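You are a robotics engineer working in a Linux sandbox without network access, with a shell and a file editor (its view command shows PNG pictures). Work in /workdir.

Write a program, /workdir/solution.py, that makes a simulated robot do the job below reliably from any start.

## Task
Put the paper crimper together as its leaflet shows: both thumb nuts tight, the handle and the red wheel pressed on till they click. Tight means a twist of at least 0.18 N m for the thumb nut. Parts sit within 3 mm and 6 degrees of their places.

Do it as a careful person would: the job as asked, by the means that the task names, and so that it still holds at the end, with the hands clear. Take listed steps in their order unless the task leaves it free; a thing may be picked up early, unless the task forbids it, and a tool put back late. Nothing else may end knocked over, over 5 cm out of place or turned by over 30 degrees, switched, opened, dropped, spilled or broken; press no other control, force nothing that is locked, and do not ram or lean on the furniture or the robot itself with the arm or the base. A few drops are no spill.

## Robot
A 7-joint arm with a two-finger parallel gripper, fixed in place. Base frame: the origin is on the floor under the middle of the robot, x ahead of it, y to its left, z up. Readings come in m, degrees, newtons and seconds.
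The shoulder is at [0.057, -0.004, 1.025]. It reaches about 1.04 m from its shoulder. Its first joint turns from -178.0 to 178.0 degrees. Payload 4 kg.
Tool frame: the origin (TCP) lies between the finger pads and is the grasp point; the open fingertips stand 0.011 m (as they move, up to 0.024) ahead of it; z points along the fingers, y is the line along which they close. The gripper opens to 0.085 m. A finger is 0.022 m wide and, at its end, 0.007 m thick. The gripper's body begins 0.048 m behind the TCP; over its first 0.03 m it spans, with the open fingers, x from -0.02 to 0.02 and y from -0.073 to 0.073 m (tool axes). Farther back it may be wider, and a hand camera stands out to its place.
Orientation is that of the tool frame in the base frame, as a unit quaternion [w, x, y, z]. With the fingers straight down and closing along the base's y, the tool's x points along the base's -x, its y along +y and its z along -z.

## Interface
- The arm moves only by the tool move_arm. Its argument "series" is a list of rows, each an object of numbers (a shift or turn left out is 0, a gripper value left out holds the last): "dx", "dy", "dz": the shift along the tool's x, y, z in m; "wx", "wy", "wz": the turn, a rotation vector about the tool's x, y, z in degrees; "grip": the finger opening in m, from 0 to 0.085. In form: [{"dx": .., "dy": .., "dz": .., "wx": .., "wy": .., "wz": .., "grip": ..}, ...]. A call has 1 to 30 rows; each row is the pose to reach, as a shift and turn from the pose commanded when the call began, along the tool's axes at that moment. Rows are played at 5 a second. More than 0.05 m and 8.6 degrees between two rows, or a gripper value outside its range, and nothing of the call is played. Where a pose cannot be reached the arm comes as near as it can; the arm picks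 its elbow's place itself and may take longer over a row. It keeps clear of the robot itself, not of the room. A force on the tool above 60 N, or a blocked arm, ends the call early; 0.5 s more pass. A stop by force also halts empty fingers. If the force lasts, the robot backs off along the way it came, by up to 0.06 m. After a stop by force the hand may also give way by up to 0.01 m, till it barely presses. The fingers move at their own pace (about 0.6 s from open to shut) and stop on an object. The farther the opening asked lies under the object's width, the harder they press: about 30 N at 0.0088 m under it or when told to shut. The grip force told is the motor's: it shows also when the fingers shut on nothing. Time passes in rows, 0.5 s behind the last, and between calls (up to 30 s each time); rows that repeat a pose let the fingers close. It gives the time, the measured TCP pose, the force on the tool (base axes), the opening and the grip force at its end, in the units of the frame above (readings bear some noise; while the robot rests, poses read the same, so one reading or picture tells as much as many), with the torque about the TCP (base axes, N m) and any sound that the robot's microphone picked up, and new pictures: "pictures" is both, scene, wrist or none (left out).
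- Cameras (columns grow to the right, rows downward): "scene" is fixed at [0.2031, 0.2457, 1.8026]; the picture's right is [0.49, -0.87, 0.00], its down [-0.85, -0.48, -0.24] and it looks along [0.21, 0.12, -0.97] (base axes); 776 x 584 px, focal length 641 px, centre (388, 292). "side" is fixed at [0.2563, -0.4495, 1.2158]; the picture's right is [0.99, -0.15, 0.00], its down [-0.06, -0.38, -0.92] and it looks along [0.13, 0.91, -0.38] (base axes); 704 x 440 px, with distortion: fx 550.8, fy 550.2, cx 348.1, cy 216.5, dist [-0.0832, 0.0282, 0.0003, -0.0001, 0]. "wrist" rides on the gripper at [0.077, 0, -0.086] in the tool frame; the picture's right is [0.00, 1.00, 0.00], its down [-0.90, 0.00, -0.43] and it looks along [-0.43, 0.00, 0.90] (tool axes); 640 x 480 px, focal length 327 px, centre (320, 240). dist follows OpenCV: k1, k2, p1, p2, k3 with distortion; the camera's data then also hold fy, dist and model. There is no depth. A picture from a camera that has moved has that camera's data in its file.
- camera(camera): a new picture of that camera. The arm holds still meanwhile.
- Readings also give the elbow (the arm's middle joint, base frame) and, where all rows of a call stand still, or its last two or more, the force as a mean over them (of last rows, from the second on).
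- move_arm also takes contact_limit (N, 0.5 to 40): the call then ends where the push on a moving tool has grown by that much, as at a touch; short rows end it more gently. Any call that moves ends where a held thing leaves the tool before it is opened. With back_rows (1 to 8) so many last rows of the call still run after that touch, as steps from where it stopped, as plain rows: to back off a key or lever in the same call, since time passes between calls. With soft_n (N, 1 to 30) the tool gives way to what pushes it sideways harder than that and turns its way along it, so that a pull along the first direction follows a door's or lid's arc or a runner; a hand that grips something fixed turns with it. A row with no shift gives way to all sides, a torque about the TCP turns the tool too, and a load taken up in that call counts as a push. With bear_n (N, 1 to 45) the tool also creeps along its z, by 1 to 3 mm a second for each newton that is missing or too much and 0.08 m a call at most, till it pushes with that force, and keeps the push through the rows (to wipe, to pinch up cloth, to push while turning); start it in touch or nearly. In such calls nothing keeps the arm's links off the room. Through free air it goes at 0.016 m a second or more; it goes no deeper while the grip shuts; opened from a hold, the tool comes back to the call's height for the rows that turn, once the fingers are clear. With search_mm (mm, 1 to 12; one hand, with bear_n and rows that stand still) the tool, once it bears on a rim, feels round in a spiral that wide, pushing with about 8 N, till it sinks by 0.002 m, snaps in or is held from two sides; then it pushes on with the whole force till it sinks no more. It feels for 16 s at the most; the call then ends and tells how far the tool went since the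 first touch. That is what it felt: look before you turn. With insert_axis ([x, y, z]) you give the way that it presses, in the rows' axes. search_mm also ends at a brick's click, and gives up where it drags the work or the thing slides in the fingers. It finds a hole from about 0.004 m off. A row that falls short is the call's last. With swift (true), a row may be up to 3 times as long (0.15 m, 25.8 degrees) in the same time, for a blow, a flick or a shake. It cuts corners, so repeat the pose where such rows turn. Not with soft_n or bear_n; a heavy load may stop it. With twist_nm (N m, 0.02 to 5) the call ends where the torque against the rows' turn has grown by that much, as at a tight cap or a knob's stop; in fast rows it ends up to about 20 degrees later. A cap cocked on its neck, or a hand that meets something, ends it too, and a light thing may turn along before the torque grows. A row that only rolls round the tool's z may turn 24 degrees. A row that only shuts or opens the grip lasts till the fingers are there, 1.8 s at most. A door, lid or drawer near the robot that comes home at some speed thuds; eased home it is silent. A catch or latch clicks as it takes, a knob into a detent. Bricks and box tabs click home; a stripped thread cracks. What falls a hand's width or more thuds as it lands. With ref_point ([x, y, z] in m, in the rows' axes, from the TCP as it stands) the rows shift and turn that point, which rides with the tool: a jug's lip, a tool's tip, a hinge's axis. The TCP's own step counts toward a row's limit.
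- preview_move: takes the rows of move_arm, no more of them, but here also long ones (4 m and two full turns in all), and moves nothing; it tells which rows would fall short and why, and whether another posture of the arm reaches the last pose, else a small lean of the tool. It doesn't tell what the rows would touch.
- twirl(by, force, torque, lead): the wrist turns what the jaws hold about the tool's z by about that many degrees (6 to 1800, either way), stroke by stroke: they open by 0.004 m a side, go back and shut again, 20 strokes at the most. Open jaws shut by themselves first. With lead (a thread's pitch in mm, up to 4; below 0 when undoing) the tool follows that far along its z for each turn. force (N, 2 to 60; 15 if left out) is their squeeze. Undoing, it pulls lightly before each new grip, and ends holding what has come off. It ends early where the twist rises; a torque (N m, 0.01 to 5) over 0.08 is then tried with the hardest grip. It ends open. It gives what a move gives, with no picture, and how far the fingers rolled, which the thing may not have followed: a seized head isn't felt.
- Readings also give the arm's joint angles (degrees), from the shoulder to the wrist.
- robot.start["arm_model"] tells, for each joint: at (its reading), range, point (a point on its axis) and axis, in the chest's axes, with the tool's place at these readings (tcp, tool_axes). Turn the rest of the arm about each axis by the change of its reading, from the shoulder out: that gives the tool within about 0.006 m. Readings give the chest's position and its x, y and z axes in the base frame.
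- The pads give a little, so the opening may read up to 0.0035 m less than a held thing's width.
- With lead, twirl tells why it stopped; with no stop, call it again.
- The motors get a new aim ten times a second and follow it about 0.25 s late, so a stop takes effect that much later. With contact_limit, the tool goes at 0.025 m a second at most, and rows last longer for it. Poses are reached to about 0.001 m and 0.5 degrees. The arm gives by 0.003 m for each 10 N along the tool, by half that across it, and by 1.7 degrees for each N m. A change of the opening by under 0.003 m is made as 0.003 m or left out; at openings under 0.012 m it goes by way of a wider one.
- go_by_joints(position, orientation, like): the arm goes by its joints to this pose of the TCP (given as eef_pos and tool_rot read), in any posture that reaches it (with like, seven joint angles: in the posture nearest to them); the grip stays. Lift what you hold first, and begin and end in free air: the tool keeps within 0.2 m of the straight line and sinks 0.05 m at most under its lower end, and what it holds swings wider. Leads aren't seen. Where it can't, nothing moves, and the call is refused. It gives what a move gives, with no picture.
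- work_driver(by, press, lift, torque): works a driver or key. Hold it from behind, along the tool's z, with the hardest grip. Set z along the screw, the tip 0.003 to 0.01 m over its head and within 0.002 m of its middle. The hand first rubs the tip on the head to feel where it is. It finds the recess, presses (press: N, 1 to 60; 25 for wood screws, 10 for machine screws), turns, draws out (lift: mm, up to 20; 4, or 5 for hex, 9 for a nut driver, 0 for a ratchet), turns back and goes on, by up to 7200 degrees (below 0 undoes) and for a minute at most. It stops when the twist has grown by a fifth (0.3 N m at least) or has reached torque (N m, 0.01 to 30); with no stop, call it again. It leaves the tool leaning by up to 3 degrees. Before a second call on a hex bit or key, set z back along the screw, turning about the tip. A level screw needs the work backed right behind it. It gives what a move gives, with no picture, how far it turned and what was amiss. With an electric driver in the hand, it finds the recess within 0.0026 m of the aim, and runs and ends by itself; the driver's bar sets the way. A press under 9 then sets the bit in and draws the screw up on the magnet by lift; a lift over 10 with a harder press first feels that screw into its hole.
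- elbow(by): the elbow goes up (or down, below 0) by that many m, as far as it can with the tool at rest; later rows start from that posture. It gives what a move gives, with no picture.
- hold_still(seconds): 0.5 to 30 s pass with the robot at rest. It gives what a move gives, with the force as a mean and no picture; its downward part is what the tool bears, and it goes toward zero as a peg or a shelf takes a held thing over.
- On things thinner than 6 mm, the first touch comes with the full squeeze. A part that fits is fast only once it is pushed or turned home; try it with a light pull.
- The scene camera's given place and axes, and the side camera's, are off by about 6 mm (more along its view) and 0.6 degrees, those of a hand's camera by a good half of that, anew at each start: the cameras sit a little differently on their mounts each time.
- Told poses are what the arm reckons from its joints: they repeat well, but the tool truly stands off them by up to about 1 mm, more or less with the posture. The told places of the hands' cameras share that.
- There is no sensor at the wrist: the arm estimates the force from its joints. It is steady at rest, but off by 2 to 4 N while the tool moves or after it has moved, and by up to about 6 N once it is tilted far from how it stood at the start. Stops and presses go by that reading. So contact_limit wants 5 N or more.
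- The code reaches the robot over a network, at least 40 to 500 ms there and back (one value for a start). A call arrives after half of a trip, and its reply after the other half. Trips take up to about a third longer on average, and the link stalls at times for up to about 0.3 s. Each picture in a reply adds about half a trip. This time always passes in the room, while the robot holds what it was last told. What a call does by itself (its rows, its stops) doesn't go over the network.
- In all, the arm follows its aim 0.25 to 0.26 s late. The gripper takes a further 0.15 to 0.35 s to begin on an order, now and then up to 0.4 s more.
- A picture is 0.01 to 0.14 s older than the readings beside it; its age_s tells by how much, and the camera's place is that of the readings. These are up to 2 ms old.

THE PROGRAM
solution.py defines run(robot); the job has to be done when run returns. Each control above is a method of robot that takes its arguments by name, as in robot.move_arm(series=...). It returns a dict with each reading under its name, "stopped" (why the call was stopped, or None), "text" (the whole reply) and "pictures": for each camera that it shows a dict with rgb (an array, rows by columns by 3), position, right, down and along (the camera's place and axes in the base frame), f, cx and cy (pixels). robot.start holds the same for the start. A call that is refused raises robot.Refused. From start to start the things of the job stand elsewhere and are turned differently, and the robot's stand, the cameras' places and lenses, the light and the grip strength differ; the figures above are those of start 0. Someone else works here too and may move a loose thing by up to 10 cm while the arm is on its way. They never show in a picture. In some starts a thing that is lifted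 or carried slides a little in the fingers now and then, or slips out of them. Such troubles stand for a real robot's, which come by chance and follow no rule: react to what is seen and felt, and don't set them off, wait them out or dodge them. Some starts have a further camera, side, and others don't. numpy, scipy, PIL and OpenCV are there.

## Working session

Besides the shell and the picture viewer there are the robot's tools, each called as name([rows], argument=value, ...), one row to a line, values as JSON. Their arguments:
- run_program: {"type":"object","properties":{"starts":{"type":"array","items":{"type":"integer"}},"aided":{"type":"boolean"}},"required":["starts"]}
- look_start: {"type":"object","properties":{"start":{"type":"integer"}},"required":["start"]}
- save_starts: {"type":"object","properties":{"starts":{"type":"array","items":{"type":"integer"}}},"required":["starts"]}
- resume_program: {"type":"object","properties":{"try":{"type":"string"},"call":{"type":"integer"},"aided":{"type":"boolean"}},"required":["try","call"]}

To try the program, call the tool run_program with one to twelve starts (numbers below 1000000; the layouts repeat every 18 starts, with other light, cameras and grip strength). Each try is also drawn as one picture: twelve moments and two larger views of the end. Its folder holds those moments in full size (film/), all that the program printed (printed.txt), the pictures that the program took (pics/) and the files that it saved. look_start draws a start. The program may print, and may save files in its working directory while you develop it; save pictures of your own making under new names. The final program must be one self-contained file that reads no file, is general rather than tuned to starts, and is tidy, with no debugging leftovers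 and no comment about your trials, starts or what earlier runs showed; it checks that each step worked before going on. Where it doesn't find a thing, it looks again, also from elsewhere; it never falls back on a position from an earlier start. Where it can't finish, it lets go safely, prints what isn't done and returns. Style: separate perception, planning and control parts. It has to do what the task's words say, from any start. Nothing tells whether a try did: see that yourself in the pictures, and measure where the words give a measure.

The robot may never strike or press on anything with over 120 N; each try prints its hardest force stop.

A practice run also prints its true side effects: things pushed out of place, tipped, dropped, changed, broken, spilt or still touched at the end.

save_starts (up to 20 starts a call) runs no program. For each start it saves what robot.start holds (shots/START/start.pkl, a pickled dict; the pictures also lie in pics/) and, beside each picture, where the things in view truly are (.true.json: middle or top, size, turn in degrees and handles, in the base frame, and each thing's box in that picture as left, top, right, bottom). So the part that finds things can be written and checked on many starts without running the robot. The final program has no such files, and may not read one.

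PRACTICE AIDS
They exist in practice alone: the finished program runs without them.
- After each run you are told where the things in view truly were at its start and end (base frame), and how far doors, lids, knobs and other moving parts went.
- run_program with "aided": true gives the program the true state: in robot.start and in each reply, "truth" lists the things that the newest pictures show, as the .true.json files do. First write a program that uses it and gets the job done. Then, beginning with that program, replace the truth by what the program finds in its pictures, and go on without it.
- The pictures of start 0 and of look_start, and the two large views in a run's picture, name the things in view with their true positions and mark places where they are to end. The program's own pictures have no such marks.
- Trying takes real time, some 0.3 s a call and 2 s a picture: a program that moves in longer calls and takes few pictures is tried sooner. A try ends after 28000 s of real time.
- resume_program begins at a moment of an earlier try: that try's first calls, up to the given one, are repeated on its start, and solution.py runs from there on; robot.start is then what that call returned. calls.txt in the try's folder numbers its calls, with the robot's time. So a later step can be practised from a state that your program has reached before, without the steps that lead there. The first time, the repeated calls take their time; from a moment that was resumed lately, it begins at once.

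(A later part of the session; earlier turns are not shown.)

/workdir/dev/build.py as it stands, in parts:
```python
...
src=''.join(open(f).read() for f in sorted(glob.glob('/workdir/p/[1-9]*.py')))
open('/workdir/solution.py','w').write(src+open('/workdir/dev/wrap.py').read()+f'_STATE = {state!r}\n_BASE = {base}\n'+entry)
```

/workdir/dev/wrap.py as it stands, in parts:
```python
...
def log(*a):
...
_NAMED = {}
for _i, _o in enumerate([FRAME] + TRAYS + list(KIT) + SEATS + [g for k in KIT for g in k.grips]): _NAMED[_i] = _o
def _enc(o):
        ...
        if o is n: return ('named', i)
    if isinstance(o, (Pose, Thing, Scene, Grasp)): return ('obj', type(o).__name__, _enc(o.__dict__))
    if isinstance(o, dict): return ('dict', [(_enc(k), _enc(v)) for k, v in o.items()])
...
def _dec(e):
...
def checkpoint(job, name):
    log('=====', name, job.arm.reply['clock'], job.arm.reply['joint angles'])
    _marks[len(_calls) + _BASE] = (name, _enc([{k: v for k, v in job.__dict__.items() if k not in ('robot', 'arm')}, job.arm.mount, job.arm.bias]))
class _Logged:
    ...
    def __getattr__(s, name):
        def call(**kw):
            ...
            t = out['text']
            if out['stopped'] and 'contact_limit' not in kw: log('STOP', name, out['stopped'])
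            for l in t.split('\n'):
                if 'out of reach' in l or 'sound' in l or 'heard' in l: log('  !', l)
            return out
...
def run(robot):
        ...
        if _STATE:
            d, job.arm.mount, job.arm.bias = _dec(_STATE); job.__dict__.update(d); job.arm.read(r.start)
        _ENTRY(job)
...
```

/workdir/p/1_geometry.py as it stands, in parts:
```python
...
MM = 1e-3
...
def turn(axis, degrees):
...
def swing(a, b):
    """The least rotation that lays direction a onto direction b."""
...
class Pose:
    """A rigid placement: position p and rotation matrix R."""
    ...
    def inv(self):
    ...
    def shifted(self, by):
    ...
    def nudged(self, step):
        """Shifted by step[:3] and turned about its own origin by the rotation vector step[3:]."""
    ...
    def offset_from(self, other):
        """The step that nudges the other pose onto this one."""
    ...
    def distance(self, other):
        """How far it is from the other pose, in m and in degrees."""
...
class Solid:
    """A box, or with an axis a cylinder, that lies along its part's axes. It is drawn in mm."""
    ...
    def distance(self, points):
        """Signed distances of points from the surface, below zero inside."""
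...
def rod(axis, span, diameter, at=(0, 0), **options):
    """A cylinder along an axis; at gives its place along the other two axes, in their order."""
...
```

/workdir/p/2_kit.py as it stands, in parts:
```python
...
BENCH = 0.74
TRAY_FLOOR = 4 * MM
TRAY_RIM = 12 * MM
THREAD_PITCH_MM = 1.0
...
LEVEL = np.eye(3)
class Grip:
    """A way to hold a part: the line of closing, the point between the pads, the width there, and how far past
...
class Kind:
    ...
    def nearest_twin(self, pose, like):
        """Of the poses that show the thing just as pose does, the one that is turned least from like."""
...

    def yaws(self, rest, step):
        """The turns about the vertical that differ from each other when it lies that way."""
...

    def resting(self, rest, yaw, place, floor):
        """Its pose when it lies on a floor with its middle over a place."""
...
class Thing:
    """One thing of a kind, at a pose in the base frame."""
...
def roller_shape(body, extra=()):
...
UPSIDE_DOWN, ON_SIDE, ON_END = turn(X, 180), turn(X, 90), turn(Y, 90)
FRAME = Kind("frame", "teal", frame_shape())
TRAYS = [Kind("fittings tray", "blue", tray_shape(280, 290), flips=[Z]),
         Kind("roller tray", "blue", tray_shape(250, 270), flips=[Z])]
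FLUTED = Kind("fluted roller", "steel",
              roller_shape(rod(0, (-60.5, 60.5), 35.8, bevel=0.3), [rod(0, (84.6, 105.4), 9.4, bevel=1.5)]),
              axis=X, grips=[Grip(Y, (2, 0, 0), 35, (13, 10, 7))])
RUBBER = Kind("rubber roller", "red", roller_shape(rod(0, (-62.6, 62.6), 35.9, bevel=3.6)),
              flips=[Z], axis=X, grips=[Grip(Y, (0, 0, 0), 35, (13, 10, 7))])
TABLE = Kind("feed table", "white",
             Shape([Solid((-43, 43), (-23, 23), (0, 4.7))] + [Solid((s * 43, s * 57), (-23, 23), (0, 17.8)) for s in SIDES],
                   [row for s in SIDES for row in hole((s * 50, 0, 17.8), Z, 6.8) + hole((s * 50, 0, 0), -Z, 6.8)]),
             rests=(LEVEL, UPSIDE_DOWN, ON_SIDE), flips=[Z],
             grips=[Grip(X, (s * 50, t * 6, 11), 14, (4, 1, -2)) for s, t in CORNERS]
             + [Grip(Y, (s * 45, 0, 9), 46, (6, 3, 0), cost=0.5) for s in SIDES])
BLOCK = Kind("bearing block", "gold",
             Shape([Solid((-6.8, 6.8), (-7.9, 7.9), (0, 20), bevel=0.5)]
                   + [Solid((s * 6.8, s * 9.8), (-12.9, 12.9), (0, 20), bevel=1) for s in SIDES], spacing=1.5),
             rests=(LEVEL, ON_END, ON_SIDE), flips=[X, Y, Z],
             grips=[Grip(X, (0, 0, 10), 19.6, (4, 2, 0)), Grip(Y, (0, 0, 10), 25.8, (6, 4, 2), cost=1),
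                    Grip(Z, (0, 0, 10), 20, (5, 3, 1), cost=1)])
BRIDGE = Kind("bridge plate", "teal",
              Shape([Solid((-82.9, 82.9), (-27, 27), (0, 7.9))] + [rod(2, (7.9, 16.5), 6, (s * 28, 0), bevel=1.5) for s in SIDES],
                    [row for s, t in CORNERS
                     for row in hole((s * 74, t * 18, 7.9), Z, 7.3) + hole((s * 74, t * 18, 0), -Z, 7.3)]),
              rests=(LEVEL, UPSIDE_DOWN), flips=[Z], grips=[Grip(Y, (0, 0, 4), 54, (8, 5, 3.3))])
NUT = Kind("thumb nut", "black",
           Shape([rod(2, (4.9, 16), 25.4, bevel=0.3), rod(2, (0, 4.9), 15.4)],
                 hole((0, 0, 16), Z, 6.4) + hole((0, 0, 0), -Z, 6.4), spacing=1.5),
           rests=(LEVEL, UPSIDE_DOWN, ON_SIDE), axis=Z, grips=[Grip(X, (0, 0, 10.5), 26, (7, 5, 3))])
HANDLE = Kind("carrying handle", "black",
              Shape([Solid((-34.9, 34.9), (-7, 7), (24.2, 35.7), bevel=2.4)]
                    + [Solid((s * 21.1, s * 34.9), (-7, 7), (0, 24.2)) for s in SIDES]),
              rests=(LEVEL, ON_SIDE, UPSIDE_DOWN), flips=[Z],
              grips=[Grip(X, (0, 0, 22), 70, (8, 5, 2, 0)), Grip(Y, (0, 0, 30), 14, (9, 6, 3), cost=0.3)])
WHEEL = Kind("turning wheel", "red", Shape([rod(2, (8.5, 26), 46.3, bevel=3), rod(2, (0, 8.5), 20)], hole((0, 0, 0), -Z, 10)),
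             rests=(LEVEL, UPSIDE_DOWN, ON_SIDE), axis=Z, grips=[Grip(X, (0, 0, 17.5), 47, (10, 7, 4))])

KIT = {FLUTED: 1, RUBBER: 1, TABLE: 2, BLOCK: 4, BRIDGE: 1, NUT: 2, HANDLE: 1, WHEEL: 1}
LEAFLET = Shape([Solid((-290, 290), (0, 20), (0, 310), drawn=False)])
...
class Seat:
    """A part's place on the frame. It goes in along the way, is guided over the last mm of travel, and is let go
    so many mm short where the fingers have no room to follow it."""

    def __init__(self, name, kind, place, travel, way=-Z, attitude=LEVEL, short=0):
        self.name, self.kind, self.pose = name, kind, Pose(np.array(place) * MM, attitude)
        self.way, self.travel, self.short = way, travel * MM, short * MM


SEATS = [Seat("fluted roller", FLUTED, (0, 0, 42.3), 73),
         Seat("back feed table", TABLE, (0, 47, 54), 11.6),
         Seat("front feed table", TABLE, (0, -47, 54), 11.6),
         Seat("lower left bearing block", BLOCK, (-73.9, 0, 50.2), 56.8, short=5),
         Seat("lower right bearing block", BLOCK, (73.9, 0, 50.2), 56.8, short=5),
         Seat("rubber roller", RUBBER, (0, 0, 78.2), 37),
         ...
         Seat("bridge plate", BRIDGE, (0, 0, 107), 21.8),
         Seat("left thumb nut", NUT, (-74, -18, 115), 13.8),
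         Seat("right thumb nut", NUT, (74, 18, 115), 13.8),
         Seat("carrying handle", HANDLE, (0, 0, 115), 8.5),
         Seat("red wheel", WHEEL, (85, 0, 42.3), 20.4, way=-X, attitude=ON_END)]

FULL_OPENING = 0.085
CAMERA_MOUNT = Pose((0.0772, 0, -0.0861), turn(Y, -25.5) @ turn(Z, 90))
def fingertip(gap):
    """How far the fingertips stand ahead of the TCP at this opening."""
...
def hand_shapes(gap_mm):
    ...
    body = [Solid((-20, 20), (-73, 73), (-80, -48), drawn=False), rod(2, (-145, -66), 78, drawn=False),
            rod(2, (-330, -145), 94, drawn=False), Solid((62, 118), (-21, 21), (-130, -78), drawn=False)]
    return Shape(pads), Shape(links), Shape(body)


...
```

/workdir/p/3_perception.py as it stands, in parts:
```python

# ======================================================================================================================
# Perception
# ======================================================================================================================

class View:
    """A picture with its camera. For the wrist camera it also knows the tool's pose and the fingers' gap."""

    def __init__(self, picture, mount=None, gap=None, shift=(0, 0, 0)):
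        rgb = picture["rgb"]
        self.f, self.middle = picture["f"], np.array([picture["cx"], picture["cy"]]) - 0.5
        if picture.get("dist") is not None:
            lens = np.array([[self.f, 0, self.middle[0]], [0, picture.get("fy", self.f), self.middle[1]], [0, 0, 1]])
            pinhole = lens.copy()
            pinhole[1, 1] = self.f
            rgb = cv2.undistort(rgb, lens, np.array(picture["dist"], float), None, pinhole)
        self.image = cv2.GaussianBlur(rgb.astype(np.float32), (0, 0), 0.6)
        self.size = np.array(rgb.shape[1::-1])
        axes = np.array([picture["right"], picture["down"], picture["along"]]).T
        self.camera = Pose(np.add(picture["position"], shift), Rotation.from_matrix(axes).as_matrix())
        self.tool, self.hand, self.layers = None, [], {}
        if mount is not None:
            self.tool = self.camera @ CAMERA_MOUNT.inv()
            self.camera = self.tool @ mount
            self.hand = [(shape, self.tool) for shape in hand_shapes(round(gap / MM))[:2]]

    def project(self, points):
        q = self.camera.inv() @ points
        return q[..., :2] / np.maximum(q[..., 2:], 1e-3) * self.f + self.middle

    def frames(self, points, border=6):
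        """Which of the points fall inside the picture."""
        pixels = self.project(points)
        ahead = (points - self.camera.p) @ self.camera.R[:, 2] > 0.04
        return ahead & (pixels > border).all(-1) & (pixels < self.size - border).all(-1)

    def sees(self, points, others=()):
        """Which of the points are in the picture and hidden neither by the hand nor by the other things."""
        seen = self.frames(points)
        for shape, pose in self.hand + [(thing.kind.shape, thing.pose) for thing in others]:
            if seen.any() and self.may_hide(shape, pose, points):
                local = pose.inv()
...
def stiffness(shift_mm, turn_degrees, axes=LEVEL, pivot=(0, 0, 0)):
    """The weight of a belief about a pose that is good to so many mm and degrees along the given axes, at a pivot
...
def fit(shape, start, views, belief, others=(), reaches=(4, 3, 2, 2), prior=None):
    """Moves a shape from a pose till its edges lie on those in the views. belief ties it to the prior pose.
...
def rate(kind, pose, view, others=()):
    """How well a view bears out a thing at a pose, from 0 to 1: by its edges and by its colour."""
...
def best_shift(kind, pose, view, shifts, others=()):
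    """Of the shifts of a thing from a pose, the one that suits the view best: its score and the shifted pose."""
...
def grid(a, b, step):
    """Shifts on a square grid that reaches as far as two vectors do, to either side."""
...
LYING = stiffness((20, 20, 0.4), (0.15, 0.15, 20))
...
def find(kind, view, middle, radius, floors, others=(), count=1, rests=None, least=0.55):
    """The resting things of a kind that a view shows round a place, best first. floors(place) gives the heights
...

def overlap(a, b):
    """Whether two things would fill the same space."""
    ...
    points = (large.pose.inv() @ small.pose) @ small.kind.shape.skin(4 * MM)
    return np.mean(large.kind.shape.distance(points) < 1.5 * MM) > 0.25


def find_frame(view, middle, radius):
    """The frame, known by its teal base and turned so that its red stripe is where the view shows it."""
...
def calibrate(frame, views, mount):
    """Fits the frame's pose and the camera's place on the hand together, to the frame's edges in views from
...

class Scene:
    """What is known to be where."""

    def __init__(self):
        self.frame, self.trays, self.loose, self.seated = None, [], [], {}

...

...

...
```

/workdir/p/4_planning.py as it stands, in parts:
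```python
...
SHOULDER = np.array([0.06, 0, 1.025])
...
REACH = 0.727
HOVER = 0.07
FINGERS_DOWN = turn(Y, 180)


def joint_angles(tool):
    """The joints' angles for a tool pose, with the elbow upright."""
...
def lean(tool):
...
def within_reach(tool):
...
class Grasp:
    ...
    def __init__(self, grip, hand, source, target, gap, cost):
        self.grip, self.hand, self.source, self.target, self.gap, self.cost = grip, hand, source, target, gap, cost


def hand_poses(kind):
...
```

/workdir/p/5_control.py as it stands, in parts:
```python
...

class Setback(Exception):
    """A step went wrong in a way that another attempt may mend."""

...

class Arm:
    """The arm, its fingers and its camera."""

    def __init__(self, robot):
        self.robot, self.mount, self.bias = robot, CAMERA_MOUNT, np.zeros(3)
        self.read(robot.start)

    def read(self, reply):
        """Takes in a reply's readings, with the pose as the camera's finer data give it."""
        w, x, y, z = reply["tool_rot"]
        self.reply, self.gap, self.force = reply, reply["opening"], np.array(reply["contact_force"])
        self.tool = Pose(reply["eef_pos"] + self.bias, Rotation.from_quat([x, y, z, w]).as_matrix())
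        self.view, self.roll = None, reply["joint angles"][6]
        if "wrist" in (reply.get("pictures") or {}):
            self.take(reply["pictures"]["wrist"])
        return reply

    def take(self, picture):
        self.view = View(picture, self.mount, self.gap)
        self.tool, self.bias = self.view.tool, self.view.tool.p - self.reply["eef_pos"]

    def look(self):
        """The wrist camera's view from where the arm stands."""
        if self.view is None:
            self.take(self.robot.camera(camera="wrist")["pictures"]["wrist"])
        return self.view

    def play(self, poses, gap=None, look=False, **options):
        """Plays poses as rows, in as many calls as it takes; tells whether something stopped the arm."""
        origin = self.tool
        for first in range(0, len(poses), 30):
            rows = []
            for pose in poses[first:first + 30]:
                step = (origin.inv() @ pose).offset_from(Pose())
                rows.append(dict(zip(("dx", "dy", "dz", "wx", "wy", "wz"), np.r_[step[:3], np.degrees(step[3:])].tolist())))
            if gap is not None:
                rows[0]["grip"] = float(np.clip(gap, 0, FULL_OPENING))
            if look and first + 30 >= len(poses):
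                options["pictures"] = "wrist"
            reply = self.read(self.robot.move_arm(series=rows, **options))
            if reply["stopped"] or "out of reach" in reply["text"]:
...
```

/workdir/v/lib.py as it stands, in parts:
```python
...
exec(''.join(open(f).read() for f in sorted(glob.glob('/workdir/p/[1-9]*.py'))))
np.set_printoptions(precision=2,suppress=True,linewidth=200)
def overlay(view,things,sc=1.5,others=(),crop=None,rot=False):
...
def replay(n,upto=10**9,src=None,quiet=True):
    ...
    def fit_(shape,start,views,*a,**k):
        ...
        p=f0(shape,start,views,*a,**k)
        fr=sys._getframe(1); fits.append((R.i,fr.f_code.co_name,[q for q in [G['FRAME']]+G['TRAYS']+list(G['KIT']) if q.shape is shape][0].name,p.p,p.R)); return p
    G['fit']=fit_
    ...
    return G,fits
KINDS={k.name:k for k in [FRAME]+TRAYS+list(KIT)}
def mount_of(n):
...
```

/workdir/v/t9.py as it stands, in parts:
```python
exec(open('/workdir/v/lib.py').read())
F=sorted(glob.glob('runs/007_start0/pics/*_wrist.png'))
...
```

View /workdir/v/a.png

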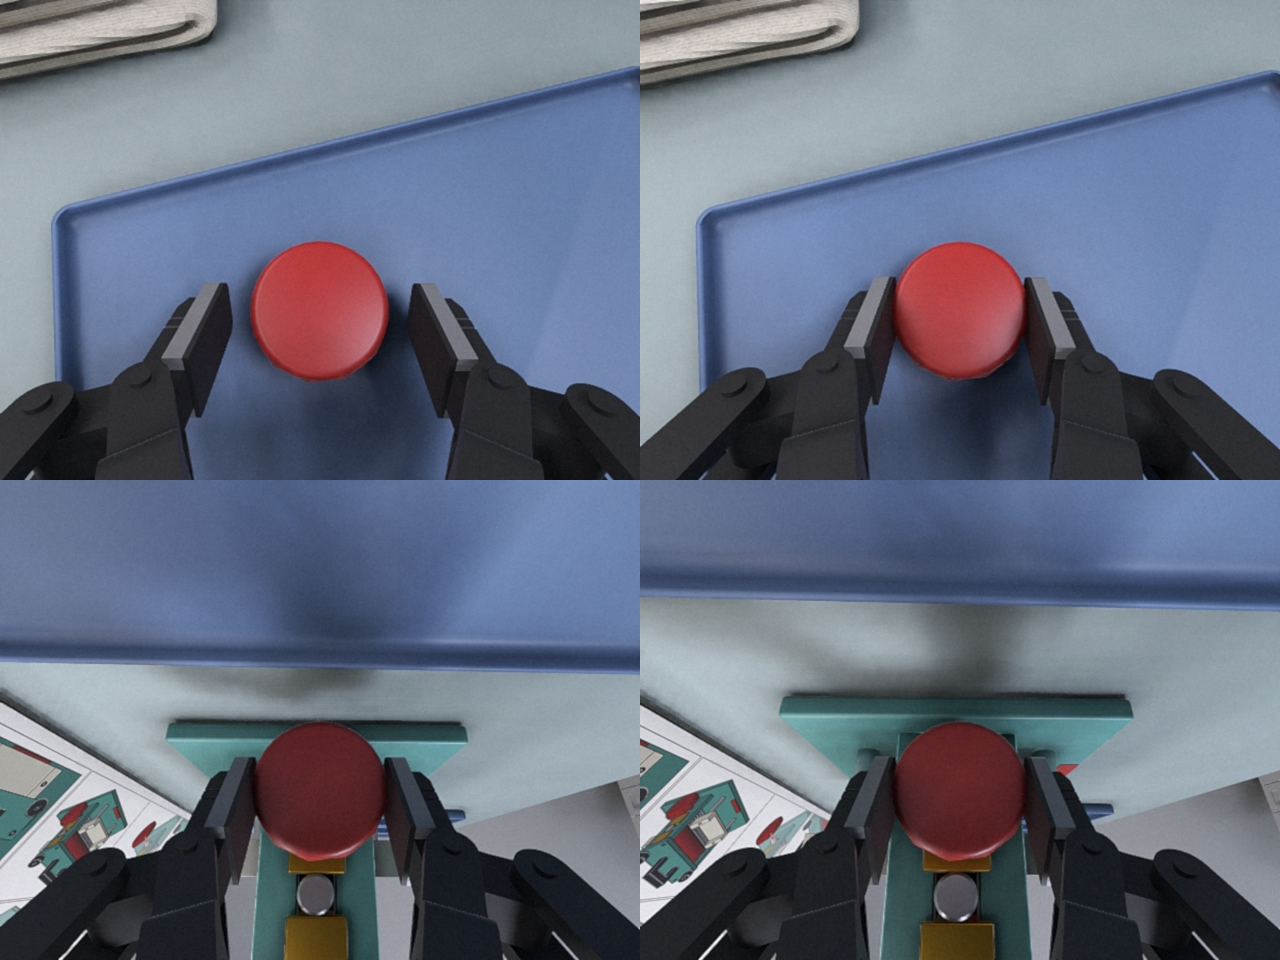

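```bash
cd /workdir && cp -r p p_run7 && python3 - <<'E'
import re
def sub(f,a,b,n=1):
    s=open(f).read(); assert s.count(a)>=1,(f,a); open(f,'w').write(s.replace(a,b) if n==0 else s.replace(a,b,n))
K='p/2_kit.py'
sub(K,'''roller_shape(rod(0, (-60.5, 60.5), 35.8, bevel=0.3), [rod(0, (84.6, 105.4), 9.4, bevel=1.5)]),''',
 '''roller_shape(rod(0, (-60.8, 60.8), 35.8, bevel=0.3),
                           [rod(0, (-62.9, 62.9), 31, bevel=1), rod(0, (84.6, 105.4), 9.4, bevel=2.5)]),''')
sub(K,'Grip(X, (0, 0, 22), 70, (8, 5, 2, 0))','Grip(X, (0, 0, 22), 70, (8, 4, 0, -3.5))')
sub(K,'''    """A part's place on the frame. It goes in along the way, is guided over the last mm of travel, and is let go
    so many mm short where the fingers have no room to follow it."""

    def __init__(self, name, kind, place, travel, way=-Z, attitude=LEVEL, short=0):
        self.name, self.kind, self.pose = name, kind, Pose(np.array(place) * MM, attitude)
        self.way, self.travel, self.short = way, travel * MM, short * MM
''','''    """A part's place on the frame. It goes in along the way and is guided over the last mm of travel. Over the last
    snug mm it has to be screwed or pressed; it is let go so many mm short where the fingers can't follow it."""

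    def __init__(self, name, kind, place, travel, way=-Z, attitude=LEVEL, snug=0.0, short=0.0):
        self.name, self.kind, self.pose = name, kind, Pose(np.array(place) * MM, attitude)
        self.way, self.travel, self.snug, self.short = way, travel * MM, snug * MM, short * MM
''')
sub(K,'115), 13.8)','115), 13.8, snug=6)',0)
sub(K,'(0, 0, 115), 8.5)','(0, 0, 115), 8.5, snug=2.5)')
sub(K,'attitude=ON_END)]','attitude=ON_END, snug=3)]')
sub(K,'Solid((62, 118), (-21, 21), (-130, -78), drawn=False)','Solid((55, 124), (-30, 30), (-130, -72), drawn=False)')

P='p/3_perception.py'
s=open(P).read(); i=s.index('\n\n\n\nclass Scene:')
s=s[:i]+'''


class Load:
    """A part in the fingers, with its pose in the tool frame. The wrist camera follows how it slides from there."""

    def __init__(self, thing, grasp, width, view, others):
        self.kind, self.grasp, self.width = thing.kind, grasp, width
        pose, grip = view.tool.inv() @ thing.pose, grasp.grip
        closing = pose.R @ grip.closing
        R = swing(closing, Y * np.sign(closing[1])) @ pose.R
        squared = Pose((pose @ grip.centre) * (1, 0, 1) - R @ grip.centre, R)
        self.pose, _ = self.measure(view, squared, (1, 0.15, 0.2), (0.3, 0.7, 0.3), others)
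        self.image, self.quality = self.measure(view, self.pose, (2, 0.3, 2), (0.7, 3, 0.7), others)
        self.taken = self.image.inv() @ self.pose

    def measure(self, view, start, shift_mm, turn_degrees, others):
        """The pose, in the tool frame, that fits a view best near a start, and how well it does."""
        start = view.tool @ start
        belief = stiffness(shift_mm, turn_degrees, view.tool.R, start.R @ self.grasp.grip.centre)
        pose = fit(self.kind.shape, start, [view], belief, others, (6, 4, 3, 2, 2))
        return view.tool.inv() @ self.kind.nearest_twin(pose, start), rate(self.kind, pose, view, others)

    def slides(self, view, others):
        """The likeliest poses that it may have slid and swung to between the pads."""
        shifts = (grid(0.016 * X, 0.012 * Z, 0.7 * MM) + 0.004 * Z) @ view.tool.R.T
        pivot = Pose(self.image @ self.grasp.grip.centre)
        swung = [view.tool @ pivot @ Pose(R=turn(Y, angle)) @ pivot.inv() @ self.image for angle in range(-44, 45, 4)]
        tried = sorted((best_shift(self.kind, pose, view, shifts, others) for pose in swung), key=lambda t: -t[0])
        return [view.tool.inv() @ pose for _, pose in tried[:4]]

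    def track(self, view, others):
        """Follows it in a view; tells whether it was seen well."""
        image, quality = self.measure(view, self.image, (2, 0.3, 2), (0.7, 3, 0.7), others)
        if quality < 0.85 * self.quality:
            for start in self.slides(view, others):
                rival, rating = self.measure(view, start, (3, 0.3, 3), (0.7, 4, 0.7), others)
                if rating > quality + 0.08:
                    image, quality = rival, rating
        seen = quality > 0.55 * self.quality
        log("load", self.kind.name, (image @ self.taken @ self.grasp.grip.centre - self.grasp.hand.inv() @ self.grasp.grip.centre) * 1e3, "slide", (image @ self.grasp.grip.centre - self.image @ self.grasp.grip.centre) * 1e3, np.degrees(image.offset_from(self.image)[3:]), quality, self.quality)
        if seen and self.kind.misfit(image, self.image) > 0.8 * MM:
            self.image, self.pose = image, image @ self.taken
        return seen


class Scene:
    """What is known to be where."""

    def __init__(self):
        self.frame, self.anchor, self.trays, self.loose, self.seated = None, None, [], [], []

    def mounted(self):
        return [Thing(seat.kind, self.frame.pose @ seat.pose) for seat in self.seated]

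    def things(self, but=None):
        return [thing for thing in [self.frame] + self.trays + self.loose + self.mounted() if thing is not but]

    def to_mount(self, kind):
        return sum(seat.kind is kind and seat not in self.seated for seat in SEATS)

    def missing(self, kind):
        return self.to_mount(kind) - sum(thing.kind is kind for thing in self.loose)

    def floors(self, kind, place):
        """The heights that a thing of a kind may rest on at a place, the likeliest first."""
        if (np.abs(self.frame.pose.inv() @ place)[:2] < FRAME.shape.solids[0].half[:2]).all():
            return [BENCH + FRAME.shape.solids[0].corners[:, 2].max(), BENCH]
        for tray in self.trays:
            inset = (tray.kind.shape.solids[0].half - np.abs(tray.pose.inv() @ place))[:2].min()
            if inset > -8 * MM:
                return [BENCH + TRAY_RIM] * (kind is BRIDGE) + [BENCH + TRAY_FLOOR] + [BENCH] * int(inset < 8 * MM)
        return [BENCH] + [BENCH + TRAY_FLOOR] * (len(self.trays) < len(TRAYS))

    def search(self, kind, view, middle, radius, count):
        fixed = [self.frame] + self.mounted()
        found = find(kind, view, middle, radius, lambda place: self.floors(kind, place), fixed, count)
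        return [thing for thing in found if not any(overlap(thing, other, -MM) for other in fixed)]

    def note(self, thing):
        """Enters a loose thing in place of those that it overlaps; of each kind only the best seen are kept."""
        kept = sorted([other for other in self.loose if not overlap(thing, other)] + [thing], key=lambda t: -t.quality)
        self.loose = []
        for other in kept:
            if self.missing(other.kind) > 0:
                self.loose.append(other)

    def survey(self, view, middle, radius=0.25):
        """Adds the trays and loose parts that a view shows round a place."""
        for kind in TRAYS:
            if not any(tray.kind is kind for tray in self.trays):
                self.trays += find(kind, view, middle, 0.14, lambda place: [BENCH], [self.frame])
        for kind in filter(self.to_mount, PARTS):
            for thing in self.search(kind, view, middle, radius, self.to_mount(kind)):
                if all(thing.quality > other.quality for other in self.loose if overlap(thing, other)):
                    self.note(thing)

    def confirm(self, thing, view):
        """A loose thing as a close view shows it, or None when it isn't there."""
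        self.loose.remove(thing)
        for seen in self.search(thing.kind, view, thing.centre, 0.03, 1):
            self.note(seen)
            return seen
        return None

    def place_frame(self, pose):
        self.anchor = Pose(np.r_[pose.p[:2], BENCH], turn(Z, pose.yaw))
        self.frame = Thing(FRAME, self.anchor)

    def track_frame(self, view, others=()):
        """Fits the frame anew to a close view; tells how well the view bears it out."""
        others = self.mounted() + list(others)
        belief = stiffness((1, 1, 0.5), (0.1, 0.1, 0.25))
        pose = fit(FRAME.shape, self.frame.pose, [view], belief, others, (5, 3, 2, 2), self.anchor)
        self.frame = Thing(FRAME, pose, rate(FRAME, pose, view, others))
        return self.frame.quality

    def at_seat(self, seat, view):
        """The part that a view shows at a seat or on its way into it."""
        kind, frame, others = seat.kind, self.frame.pose, self.things()
        shifts = -np.arange(0, seat.travel + 2 * MM, 0.7 * MM)[:, None] * (frame.R @ seat.way)
        attitudes = [LEVEL] + [turn(Z, 180)] * (kind is FLUTED)
        starts = [frame @ seat.pose] + [best_shift(kind, frame @ seat.pose @ Pose(R=R), view, shifts, others)[1] for R in attitudes]
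        belief = stiffness((0.7, 0.7, 2), (1.5, 1.5, 1.5), frame.R @ swing(Z, -seat.way))
        poses = [fit(kind.shape, start, [view], belief, others) for start in starts]
        things = [Thing(kind, pose, rate(kind, pose, view, others)) for pose in poses]
        return max(things, key=lambda thing: thing.quality + 0.1 * (thing is things[0]))
'''
s=s.replace('def overlap(a, b):','def overlap(a, b, margin=1.5 * MM):').replace('distance(points) < 1.5 * MM) > 0.25','distance(points) < margin) > 0.25')
open(P,'w').write(s)
sub(K,'KIT = {FLUTED: 1, RUBBER: 1, TABLE: 2, BLOCK: 4, BRIDGE: 1, NUT: 2, HANDLE: 1, WHEEL: 1}','PARTS = [FLUTED, RUBBER, TABLE, BLOCK, BRIDGE, NUT, HANDLE, WHEEL]')
sub(K,'''    def yaws(self, rest, step):''','''    def misfit(self, pose, like):
        """How far its farthest point lies from where it would be at another pose."""
        corners = self.shape.corners
        return float(np.linalg.norm(self.nearest_twin(pose, like) @ corners - like @ corners, axis=1).max())

    def yaws(self, rest, step):''')
sub('dev/wrap.py','list(KIT)','PARTS'); sub('dev/wrap.py','for k in KIT','for k in PARTS')
sub('dev/wrap.py','(Pose, Thing, Scene, Grasp)','(Pose, Thing, Scene, Grasp, Load)')
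sub('dev/wrap.py',"job.arm.mount, job.arm.bias]))","{k: getattr(job.arm, k) for k in ('mount', 'bias', 'shift', 'load')}]))")
sub('dev/wrap.py',"d, job.arm.mount, job.arm.bias = _dec(_STATE); job.__dict__.update(d);","d, a = _dec(_STATE); job.__dict__.update(d); job.arm.__dict__.update(a);")
sub('dev/wrap.py',"if out['stopped'] and 'contact_limit' not in kw: log('STOP', name, out['stopped'])","if out['stopped']: log('STOP', name, out['stopped'][:110])")
sub('dev/wrap.py',"'heard' in l:","'heard' in l or 'click' in l or 'thud' in l:")
sub('v/lib.py','list(KIT)','PARTS'); sub('v/lib.py',"list(G['KIT'])","G['PARTS']"); sub('v/t4.py','list(KIT)','PARTS'); sub('v/t4.py','sc.seated[seat]=seat.pose','sc.seated.append(seat)')
sub('v/lib.py','np.set_printoptions','log=lambda *a:None\nnp.set_printoptions')

L='p/4_planning.py'
sub(L,'''        self.grip, self.hand, self.source, self.target, self.gap, self.cost = grip, hand, source, target, gap, cost
''','''        self.grip, self.hand, self.source, self.target, self.gap, self.cost = grip, hand, source, target, gap, cost
        self.direct = True
''')
open(L,'a').write('''

def spare_stations(scene, thing):
    """The ways to lay a part down for a new grip, at a clear and handy spot of the fittings tray or the bench."""
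    kind, obstacles = thing.kind, Obstacles(scene, scene.things(but=thing))
    spots = [(tray.pose @ shift, BENCH + TRAY_FLOOR) for tray in scene.trays if tray.kind is TRAYS[0]
             for shift in grid(0.1 * X, 0.1 * Y, 0.025)]
    spots += [(scene.frame.pose @ (x, -0.125, 0), BENCH) for x in (-0.05, 0, 0.05)]
    tops = obstacles.heights(kind.shape.radius + 0.01), obstacles.heights(kind.shape.radius + 0.04)

    def drawback(spot):
        near, far = (top[obstacles.cells(spot[0][None])][0] - spot[1] > 3 * MM for top in tops)
        return 1.0 * near + 0.06 * far + 0.1 * (spot[1] == BENCH) + abs(np.hypot(*spot[0][:2]) - 0.55)

    place, floor = min(spots, key=drawback)
    return [Station(Thing(kind, kind.resting(rest, yaw, place, floor)), obstacles, 0.04 * Z)
            for rest in kind.rests for yaw in kind.yaws(rest, 45)]


def plan_move(scene, thing, seat):
    """The first grasp of the best way to bring a part to its seat: directly, or by way of one or two new grips."""
    source, goal = loose_station(scene, thing), seat_station(scene, seat, thing)
    best = plan_grasp(source, goal)
    if best and best.cost < 2 * REGRIP_COST:
        return best
    stops, ahead = spare_stations(scene, thing), [(0, goal)]
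    for _ in range(2):
        legs = [(plan_grasp(stop, station), cost, stop) for stop in stops for cost, station in ahead]
        ahead = sorted(((cost + leg.cost + REGRIP_COST, stop) for leg, cost, stop in legs if leg), key=lambda a: a[0])
        for cost, stop in ahead:
            first = plan_grasp(source, stop) if not best or cost < best.cost else None
            if first and (not best or cost + first.cost < best.cost):
                best, first.cost, first.direct = first, cost + first.cost, False
        if best:
            break
        ahead = ahead[:2]
    return best


def hover_pose(grasp, kind):
    """The pose over a grasp from which the wrist camera has the whole part in its picture."""
    for height in HOVER + np.arange(4) * 0.03:
        tool = within_reach((grasp.source @ grasp.hand).shifted(height * Z))
        corners = ((tool @ CAMERA_MOUNT).inv() @ grasp.source) @ kind.shape.corners
        if (np.abs(corners[:, :2]) < corners[:, 2:] * (0.88, 0.63)).all():
            break
    return tool
''')
sub(L,'HOVER = 0.07\n','HOVER = 0.07\nREGRIP_COST = 2.5\n')

C='p/5_control.py'
s=open(C).read(); i=s.index('class Arm:')
s=s[:i]+'''class Arm:
    """The arm, its fingers, its camera and the part that it holds."""

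    def __init__(self, robot):
        self.robot, self.mount, self.load, self.clicks = robot, CAMERA_MOUNT, None, 0
        self.shift, self.bias = np.zeros(3), np.zeros(3)
        self.read(robot.start)

    def read(self, reply):
        """Takes in a reply's readings. The told pose is shifted so that the bench lies at its known height, and
        refined by the camera's finer data."""
        w, x, y, z = reply["tool_rot"]
        self.reply, self.gap, self.force = reply, reply["opening"], np.array(reply["contact_force"])
        self.tool = Pose(reply["eef_pos"] + self.bias + self.shift, Rotation.from_quat([x, y, z, w]).as_matrix())
        self.view, self.roll = None, reply["joint angles"][6]
        self.clicks += "click" in reply["text"]
        if "wrist" in (reply.get("pictures") or {}):
            self.take(reply["pictures"]["wrist"])
        return reply

    def take(self, picture):
        self.view = View(picture, self.mount, self.gap, self.shift)
        self.tool, self.bias = self.view.tool, self.view.tool.p - self.shift - self.reply["eef_pos"]

    def look(self):
        """The wrist camera's view from where the arm stands."""
        if self.view is None:
            self.take(self.robot.camera(camera="wrist")["pictures"]["wrist"])
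        return self.view

    def holding(self):
        return self.load is not None and self.gap > self.load.width - 5 * MM

    def play(self, poses, gap=None, look=False, **options):
        """Plays poses as rows, in as many calls as it takes; tells what stopped the arm, if anything did."""
        origin = self.tool
        for first in range(0, len(poses), 30):
            rows = []
            for pose in poses[first:first + 30]:
                step = (origin.inv() @ pose).offset_from(Pose())
                rows.append(dict(zip(("dx", "dy", "dz", "wx", "wy", "wz"), np.r_[step[:3], np.degrees(step[3:])].tolist())))
            if gap is not None:
                rows[0]["grip"] = float(np.clip(gap, 0, FULL_OPENING))
            if look and first + 30 >= len(poses):
                options["pictures"] = "wrist"
            reply = self.read(self.robot.move_arm(series=rows, **options))
            if self.load and not self.holding():
                raise Setback(f"the {self.load.kind.name} left the fingers")
            if reply["stopped"] or "out of reach" in reply["text"]:
                return reply["stopped"] or "out of reach"
            origin = poses[first + len(rows) - 1]
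        return None

    def follow(self, waypoints, gap=None, look=False, stride=0.044):
        """Moves through free air."""
        poses = paced([self.tool] + waypoints, stride)
        stop = self.play(poses + poses[-1:] * look, gap, look)
        if stop and self.tool.distance(waypoints[-1])[0] > 0.006:
            raise Setback(f"the arm stopped short ({stop})")

    def feel(self, legs, limit, look=False):
        """Moves straight to each leg's pose at its speed; tells whether the push on the tool grew by the limit."""
        poses = [self.tool]
        for goal, speed in legs:
            start, (shift, twist) = poses[-1], goal.distance(poses[-1])
            count = int(np.ceil(max(shift * ROWS_A_SECOND / speed, twist / 4, 1)))
            poses += [start.nudged(goal.offset_from(start) * (k + 1) / count) for k in range(count)]
        return self.play(poses[1:], look=look, contact_limit=limit) is not None

    def grip(self, gap, look=False):
        self.play([self.tool] * 2, gap, look)

    def let_go(self, back, look=False):
        """Opens the fingers a little and draws the hand back."""
        gap, self.load = (self.load.width + 8 * MM if self.load else None), None
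        self.play([self.tool] * 2 + paced([self.tool, within_reach(self.tool.shifted(back))], 0.025), gap, look)

    def shove(self, by):
        self.play([self.tool.shifted(by * share) for share in (1 / 3, 2 / 3, 1)])

    def press(self, way, force):
        """Pushes along a way, harder step by step, till something clicks or the force is reached; then eases off."""
        start, idle, clicks, aimed = self.tool.p, self.force, self.clicks, 0
        while self.clicks == clicks and (idle - self.force) @ way < force and aimed < 0.04:
            self.shove(4 * MM * way)
            aimed += 4 * MM
            log("press", aimed, (self.tool.p - start) * 1e3, self.force - idle, self.gap)
        self.shove(((self.tool.p - start) @ way - aimed) * way)
        log("eased", (self.tool.p - start) * 1e3, self.force - idle)

    def grope(self, way):
        """Feels round in a spiral for the hole or pin that the held part has missed, and pushes it in."""
        idle = self.force
        self.play([self.tool] * 3, bear_n=10, search_mm=4, insert_axis=(way @ self.tool.R).tolist())
        log("grope", self.reply["text"], self.force - idle)
        self.shove(-np.clip((idle - self.force) @ way, 0, 12) * 0.4 * MM * way)
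        log("eased", self.tool.p * 1e3, self.force - idle)

    def twirl(self, degrees, torque):
        """Screws the nut between the fingers on, or off; tells whether the torque was reached."""
        lead = np.sign(degrees) * THREAD_PITCH_MM
        stop = self.read(self.robot.twirl(by=degrees, lead=float(lead), torque=torque))["stopped"]
        log("twirl", self.tool.p * 1e3, self.gap, self.reply.get("fingers rolled"), self.force)
        if stop and "nothing" in stop:
            raise Setback("the nut isn't between the fingers")
        return bool(stop) and "torque asked" in stop
'''
s=s.replace('class Setback(','ROWS_A_SECOND = 5\n\n\nclass Setback(')
open(C,'w').write(s)

open('p/6_job.py','w').write('''
# ======================================================================================================================
# The job
# ======================================================================================================================

ATTEMPTS = 7
NUT_TORQUE = 0.3
PRESS_FORCE = 36
TRAY_SPOTS = [(0.27, -0.04, 0), (-0.27, -0.04, 0)]
FURTHER_SPOTS = [(0, -0.1, 0), (0.15, 0.06, 0), (-0.15, 0.06, 0), (0.42, 0.05, 0), (0.4, -0.15, 0), (-0.4, -0.1, 0)]


class Job:
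    def __init__(self, robot):
        self.robot, self.arm, self.scene = robot, Arm(robot), Scene()

    # ---- getting about

    def obstacles(self):
        return Obstacles(self.scene, self.scene.things())

    def travel(self, goal, gap=None, look=True):
        arm = self.arm
        arm.follow(route(arm.tool, arm.roll, goal, self.obstacles(), max(gap or 0, arm.gap), arm.load)[1:], gap, look)
        log("travel", np.array(self.arm.reply["joint angles"]), joint_angles(goal), np.array(self.arm.tool.distance(goal)) * (1e3, 1))

    def look_at(self, target, distance, heading=None):
        """The view of a target from an easy pose, or the present view where there is none."""
        pose = viewpoint(target, distance, self.arm.roll, self.obstacles(), heading)
        if pose is not None:
            self.travel(pose, FULL_OPENING)
        return self.arm.look()

    # ---- finding things

    def locate_frame(self):
        middle = np.array([0.3, 0.1, BENCH])
        frame = find_frame(View(self.robot.start["pictures"]["scene"]), middle, 0.7)
        frame = frame or find_frame(self.arm.look(), middle, 0.7)
        self.scene.frame = frame
        inward = np.degrees(np.arctan2(*(SHOULDER - frame.pose.p)[1::-1]))
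        views = []
        for heading in inward + np.sign(self.arm.roll) * np.array([-90, 0, 90]):
            views.append(self.look_at(self.scene.frame.centre, 0.27, heading))
            if len(views) == 1:
                self.scene.frame = find_frame(views[0], frame.pose.p, 0.1)
        pose, self.arm.mount = calibrate(self.scene.frame.pose, views, self.arm.mount)
        self.arm.shift = self.arm.shift + (BENCH - pose.p[2]) * Z
        self.arm.read(self.arm.reply)
        self.scene.place_frame(pose)
        log("frame", pose.p * 1e3, pose.yaw, "mount", self.arm.mount.offset_from(CAMERA_MOUNT) * 1e3)

    def survey(self, kind, hint=None):
        """Finds the trays and the loose parts anew, looking farther while a part of the kind is missing."""
        scene, fresh = self.scene, copy.copy(self.scene)
        fresh.trays, fresh.loose = [], []
        usual = sorted(scene.frame.pose @ TRAY_SPOTS, key=lambda spot: np.linalg.norm(spot - self.arm.tool.p))
        usual += [] if hint is None else [np.r_[hint[:2], BENCH]]
        for index, spot in enumerate(usual + list(scene.frame.pose @ FURTHER_SPOTS)):
            if index < len(usual) or fresh.missing(kind) > 0:
                fresh.survey(self.look_at(spot, 0.36 if index < len(TRAY_SPOTS) else 0.28), spot)
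        self.scene = fresh
        for t in self.scene.things():
            log(t.kind.name, t.centre * 1e3, round(t.pose.yaw), t.pose.R[2], round(t.quality, 2))

    # ---- picking up

    def choose(self, seat):
        """The loose part that is easiest to bring to a seat, and the grasp for it."""
        plans = [(plan_move(self.scene, thing, seat), thing) for thing in self.scene.loose if thing.kind is seat.kind]
        if not any(grasp for grasp, _ in plans):
            raise Setback("it can't be gripped" if plans else "it wasn't found")
        return min((plan for plan in plans if plan[0]),
                   key=lambda plan: plan[0].cost + 3 * np.linalg.norm(plan[1].centre - self.arm.tool.p))

    def fetch(self, seat):
        """Takes up a part for a seat, once two looks agree on how it lies."""
        for _ in range(4):
            grasp, thing = self.choose(seat)
            log("grasp", grasp.cost, grasp.direct, "lean", lean(grasp.source @ grasp.hand), lean(grasp.target @ grasp.hand), grasp.grip.width)
            self.travel(hover_pose(grasp, thing.kind), grasp.gap)
            thing = self.scene.confirm(thing, self.arm.look())
            if thing is None:
                raise Setback("it isn't where it was")
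            pose = thing.kind.nearest_twin(thing.pose, grasp.source)
            shift, twist = pose.distance(grasp.source)
            log("hover", thing.kind.name, thing.centre * 1e3, thing.quality, shift, twist)
            if shift < 7 * MM and twist < 8:
                grasp.source = pose
                return self.pick(thing, grasp)
        raise Setback("its pose stays unsure")

    def pick(self, thing, grasp):
        arm, kind, above, others = self.arm, thing.kind, self.arm.look(), self.scene.things(but=thing)
        goal = grasp.source @ grasp.hand
        arm.follow([goal.shifted(0.04 * Z)], stride=0.02)
        arm.feel([(goal, 0.025)], 10, look=True)
        if arm.tool.distance(goal)[0] > 4 * MM:
            raise Setback("the fingers met something")
        pose = fit(kind.shape, grasp.source, [arm.look()], LYING, others, (8, 5, 3, 2))
        log("down", (arm.tool.p - goal.p) * 1e3, (pose.p - grasp.source.p) * 1e3, rate(kind, pose, arm.look(), others))
        if rate(kind, pose, arm.look(), others) < 0.35:
            raise Setback("it isn't between the fingers")
        if kind.misfit(pose, grasp.source) < 3 * MM:
            pose = fit(kind.shape, pose, [above, arm.look()], stiffness((5, 5, 1.5), (0.15, 0.15, 5)), others, (3, 2, 2))
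        log("both", (pose.p - grasp.source.p) * 1e3)
        thing.pose = grasp.source = kind.nearest_twin(pose, grasp.source)
        goal = grasp.source @ grasp.hand
        if np.greater(arm.tool.distance(goal), (MM, 1.5)).any():
            arm.feel([(goal, 0.015)], 10)
        arm.grip(grasp.grip.width - 12 * MM, look=True)
        log("closed", arm.gap, arm.reply["grasp_force"], arm.force)
        if abs(arm.gap - grasp.grip.width) > 4 * MM:
            arm.grip(grasp.gap)
            raise Setback("the grip missed it")
        arm.load = Load(thing, grasp, arm.gap, arm.look(), others)
        self.scene.loose.remove(thing)
        arm.follow([within_reach(arm.tool.shifted(0.04 * Z))], stride=0.015)

    def set_down(self, goal):
        """Lays the held part down, with the tool at a pose or as near above it as the part lets it come."""
        load = self.arm.load
        self.travel(goal.shifted(0.03 * Z), look=False)
        self.arm.feel([(goal.shifted(-2 * MM * Z), 0.015)], 8)
        self.scene.note(Thing(load.kind, self.arm.tool @ load.pose))
        self.arm.let_go(0.05 * Z)

    # ---- putting in

    def way(self, seat):
        return self.scene.frame.pose.R @ seat.way

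    def tool_for(self, seat, back):
        """The tool's pose that holds the load so far back from its seat."""
        load, frame = self.arm.load, self.scene.frame.pose
        target = seat.kind.nearest_twin(frame @ seat.pose, load.grasp.target)
        return target.shifted(-back * self.way(seat)) @ load.pose.inv()

    def remaining(self, seat):
        return float((self.tool_for(seat, 0).p - self.arm.tool.p) @ self.way(seat))

    def align(self, seat):
        """Brings the load just before its seat, by the camera's sight of both."""
        arm = self.arm
        for _ in range(4):
            if not arm.load.track(arm.look(), self.scene.things()):
                raise Setback("it has slid too far in the fingers")
            quality = self.scene.track_frame(arm.look(), [Thing(seat.kind, arm.tool @ arm.load.pose)])
            goal = self.tool_for(seat, seat.travel + 5 * MM)
            log("align", self.scene.frame.pose.p * 1e3, self.scene.frame.pose.yaw, quality, (goal.p - arm.tool.p) * 1e3, goal.distance(arm.tool)[1], arm.force)
            if np.less(goal.distance(arm.tool), (1.2 * MM, 1)).all():
                break
            arm.follow([goal], look=True, stride=0.008)

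    def enter(self, seat):
        """Slides the load in as far as it goes freely; tells whether it got there, and straight."""
        arm, free = self.arm, seat.short + seat.snug
        arm.feel([(self.tool_for(seat, seat.travel + 5 * MM), 0.003), (self.tool_for(seat, seat.travel - 4 * MM), 0.01),
                  (self.tool_for(seat, min(free + 5 * MM, seat.travel - 4 * MM)), 0.024),
                  (self.tool_for(seat, free - 1.5 * MM), 0.012)], 9, look=True)
        log("enter", (self.remaining(seat) - free) * 1e3, arm.force)
        if self.remaining(seat) > free + 3 * MM:
            arm.grope(self.way(seat))
        arm.load.track(arm.look(), self.scene.things())
        misfit = seat.kind.misfit(arm.tool @ arm.load.pose, self.tool_for(seat, free) @ arm.load.pose)
        log("entered", misfit * 1e3, (arm.tool.p - self.tool_for(seat, free).p) * 1e3)
        return misfit < 4 * MM

    def screw_down(self, seat):
        arm, home = self.arm, self.tool_for(seat, 0).p[2]
        arm.load = None
        for _ in range(7):
            if arm.twirl(1800, NUT_TORQUE):
                log("tight", (arm.tool.p[2] - home) * 1e3)
                return
        raise Setback("it doesn't get tight")

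    def insert(self, seat):
        arm, clicks = self.arm, self.arm.clicks
        self.travel(self.tool_for(seat, seat.travel + 0.02))
        for _ in range(3):
            self.align(seat)
            if self.enter(seat):
                break
            arm.follow([arm.tool.shifted((self.remaining(seat) - seat.travel - 0.012) * self.way(seat))], look=True, stride=0.01)
        else:
            raise Setback("it doesn't go in")
        checkpoint(self, seat.name + " in")
        if seat.kind is NUT:
            self.screw_down(seat)
        elif seat.snug and arm.clicks == clicks:
            arm.press(self.way(seat), PRESS_FORCE)
        arm.let_go(-(min(seat.travel, 0.02) + 0.025) * self.way(seat), look=True)
        thing = self.scene.at_seat(seat, arm.look())
        target = self.scene.frame.pose @ seat.pose
        log("seated", thing.quality, seat.kind.misfit(thing.pose, target) * 1e3, (thing.pose.p - target.p) * 1e3, arm.clicks - clicks)
        self.scene.seated.append(seat)

    # ---- the whole

    def mount(self, seat):
        for _ in range(4):
            self.fetch(seat)
            checkpoint(self, seat.name + " held")
            load = self.arm.load
            if load.grasp.direct:
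                return self.insert(seat)
            self.set_down(load.grasp.target @ load.pose.inv())
        raise Setback("it can't be turned the right way")

    def free_hand(self):
        """Puts back what the hand still holds, and lifts the hand."""
        arm = self.arm
        if arm.holding():
            self.set_down(arm.load.grasp.source @ arm.load.grasp.hand)
        arm.load = None
        arm.let_go(0.06 * Z)

    def work(self):
        if self.scene.frame is None:
            self.locate_frame()
            self.survey(SEATS[0].kind)
        for seat in SEATS:
            for attempt in range(ATTEMPTS):
                if seat in self.scene.seated:
                    break
                try:
                    if attempt:
                        hint = self.arm.tool.p
                        self.free_hand()
                        self.survey(seat.kind, hint)
                    checkpoint(self, seat.name)
                    self.mount(seat)
                except Setback as setback:
                    print(f"{seat.name}: {setback}")
                    log("SETBACK", self.arm.tool.p * 1e3)
            else:
                return
        self.look_at(self.scene.frame.centre, 0.3)


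def run(robot):
    Job(robot).work()
''')
E
cat > v/t4.py <<'E'
exec(open('/workdir/v/lib.py').read())
NAMES={k.name:k for k in PARTS+TRAYS}
def scene_of(d):
    sc=Scene(); T=truth(d)
    FR={0:[.41,.495,0],1:[.375,.46,0],2:[.445,.46,0],4:[.41,.495,0],5:[.49,.11,0],6:[.269,.495,0],7:[.375,.53,0],8:[.304,.53,0],9:[.481,.495,0],10:[.375,.46,0],11:[.481,.495,0],12:[.516,.46,0],13:[.375,.46,0],14:[.375,.53,0],16:[.304,.46,0],17:[.41,.354,0],3:[.49,0,0],15:[.41,.46,0]}
    f=[t['centre'] for t in T if t['name']=='crimper frame']
    f=f[0] if f else FR[d%18]
    sc.place_frame(Pose(f[:2]+[BENCH],turn(Z,-90 if d%18 in(3,5) else -45)))
    for t in T:
        k=NAMES.get(t['name'])
        if k is None: continue
        rest=LEVEL
        if k is HANDLE and t['foot_top_z'][1]-t['foot_top_z'][0]<.02: rest=ON_SIDE
        if k is BLOCK and t['foot_top_z'][1]-t['foot_top_z'][0]>.023: rest=ON_SIDE
        yaw=t['yaw']+(90 if k in(FLUTED,RUBBER) else 0)
        th=Thing(k,k.resting(rest,yaw,np.array(t['centre']),t['foot_top_z'][0]))
        (sc.trays if k in TRAYS else sc.loose).append(th)
    return sc
def desc(tool): return 'lean%2.0f q%s'%(lean(tool),joint_angles(tool)[3:].round().astype(int))
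def show(name,g,t0):
    bite=(g.hand.p-g.grip.centre)@g.hand.R[:,2]+fingertip(g.grip.width)
    print('%-26s %s cost %.1f w%2.0f bite %.0f gap %.0f pick %s place %s %.1fs'%(name,'  ' if g.direct else '>>',g.cost,g.grip.width*1e3,bite*1e3,g.gap*1e3,desc(g.source@g.hand),desc(g.target@g.hand),time.time()-t0))
if __name__=='__main__':
  only=os.environ.get('ONLY','').split(',')
  for d in map(int,sys.argv[1:]):
    sc=scene_of(d); print('--',d)
    for seat in SEATS:
        c=[t for t in sc.loose if t.kind is seat.kind]
        if c:
            th=c[0]
            for n in range(4):
                if not any(o in seat.name for o in only): break
                t0=time.time(); g=plan_move(sc,th,seat)
                if g is None: print('%-26s NONE'%seat.name, th.centre, '%.1fs'%(time.time()-t0)); break
                if n or not g.direct or g.cost>float(os.environ.get('MIN',0)): show(seat.name,g,t0)
                if g.direct: break
                th.pose=g.target
            sc.loose.remove(th)
        sc.seated.append(seat)
E
(MIN=3.5 python3 v/t4.py 0 1 2 3 4 5 6 7 8 > /tmp/a.txt 2>&1 &  MIN=3.5 python3 v/t4.py 9 10 11 12 13 14 15 16 17 > /tmp/b.txt 2>&1; wait); cat /tmp/a.txt /tmp/b.txt
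```

```text
-- 0
red wheel                     cost 5.0 w47 bite 10 gap 65 pick lean60 q[ 57 -62  76 131] place lean30 q[ 66 -32  67 -59] 24.4s
-- 1
lower left bearing block   >> cost 7.6 w26 bite 4 gap 44 pick lean 0 q[107   0  32 -85] place lean 0 q[105   0  33 -65] 22.4s
lower left bearing block      cost 1.4 w20 bite 2 gap 38 pick lean 0 q[105   0  34  25] place lean 0 q[ 75   0  57 -18] 0.8s
carrying handle               cost 7.8 w70 bite 0 gap 85 pick lean60 q[ 55 -47  91 141] place lean30 q[112  33  14 134] 3.1s
red wheel                     cost 4.8 w47 bite 10 gap 65 pick lean45 q[ 46 -40  84 128] place lean45 q[ 73 -43  73 -44] 0.7s
-- 2
upper left bearing block   >> cost 4.2 w26 bite 6 gap 44 pick lean 0 q[ 78   0  50 -54] place lean 0 q[ 85   0  46 -69] 8.5s
upper left bearing block      cost 0.5 w20 bite 2 gap 38 pick lean 0 q[85  0 47 21] place lean 0 q[ 63   0  67 -12] 0.2s
red wheel                     cost 4.8 w47 bite 10 gap 65 pick lean60 q[ 44 -59  82 125] place lean30 q[ 61 -30  71 -57] 0.9s
-- 3
carrying handle            >> cost 9.8 w70 bite 0 gap 85 pick lean30 q[59 -5 87 -8] place lean60 q[ 93 -63  69 156] 1.5s
carrying handle               cost 0.1 w70 bite 8 gap 85 pick lean 0 q[95  0 41 74] place lean 0 q[104   0  49   0] 0.1s
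red wheel                     cost 5.1 w47 bite 10 gap 65 pick lean60 q[ 41 -47  97 134] place lean30 q[ 94 -30  59 -38] 18.9s
-- 4
carrying handle            >> cost 9.6 w70 bite 0 gap 85 pick lean30 q[ 39 -20  91 -40] place lean60 q[ 93 -73  64 153] 1.9s
carrying handle               cost 0.1 w70 bite 8 gap 85 pick lean 0 q[80  0 49 64] place lean 0 q[ 63   0  69 -10] 0.1s
red wheel                     cost 5.0 w47 bite 10 gap 65 pick lean60 q[ 58 -65  72 130] place lean30 q[ 66 -32  67 -59] 0.9s
-- 5
lower left bearing block      cost 4.4 w20 bite 2 gap 38 pick lean 0 q[ 137    0   13 -157] place lean 0 q[100   0  44 -23] 1.1s
red wheel                     cost 5.3 w47 bite 10 gap 65 pick lean30 q[55 -2 89 -4] place lean61 q[ 84 -44  83 138] 31.0s
-- 6
carrying handle               cost 7.2 w70 bite 4 gap 85 pick lean45 q[ 85 -38  70 150] place lean45 q[126 118  29  31] 4.5s
red wheel                     cost 5.1 w47 bite 10 gap 65 pick lean30 q[ 42  -9  96 -16] place lean61 q[ 78 -52  81 131] 31.3s
-- 7
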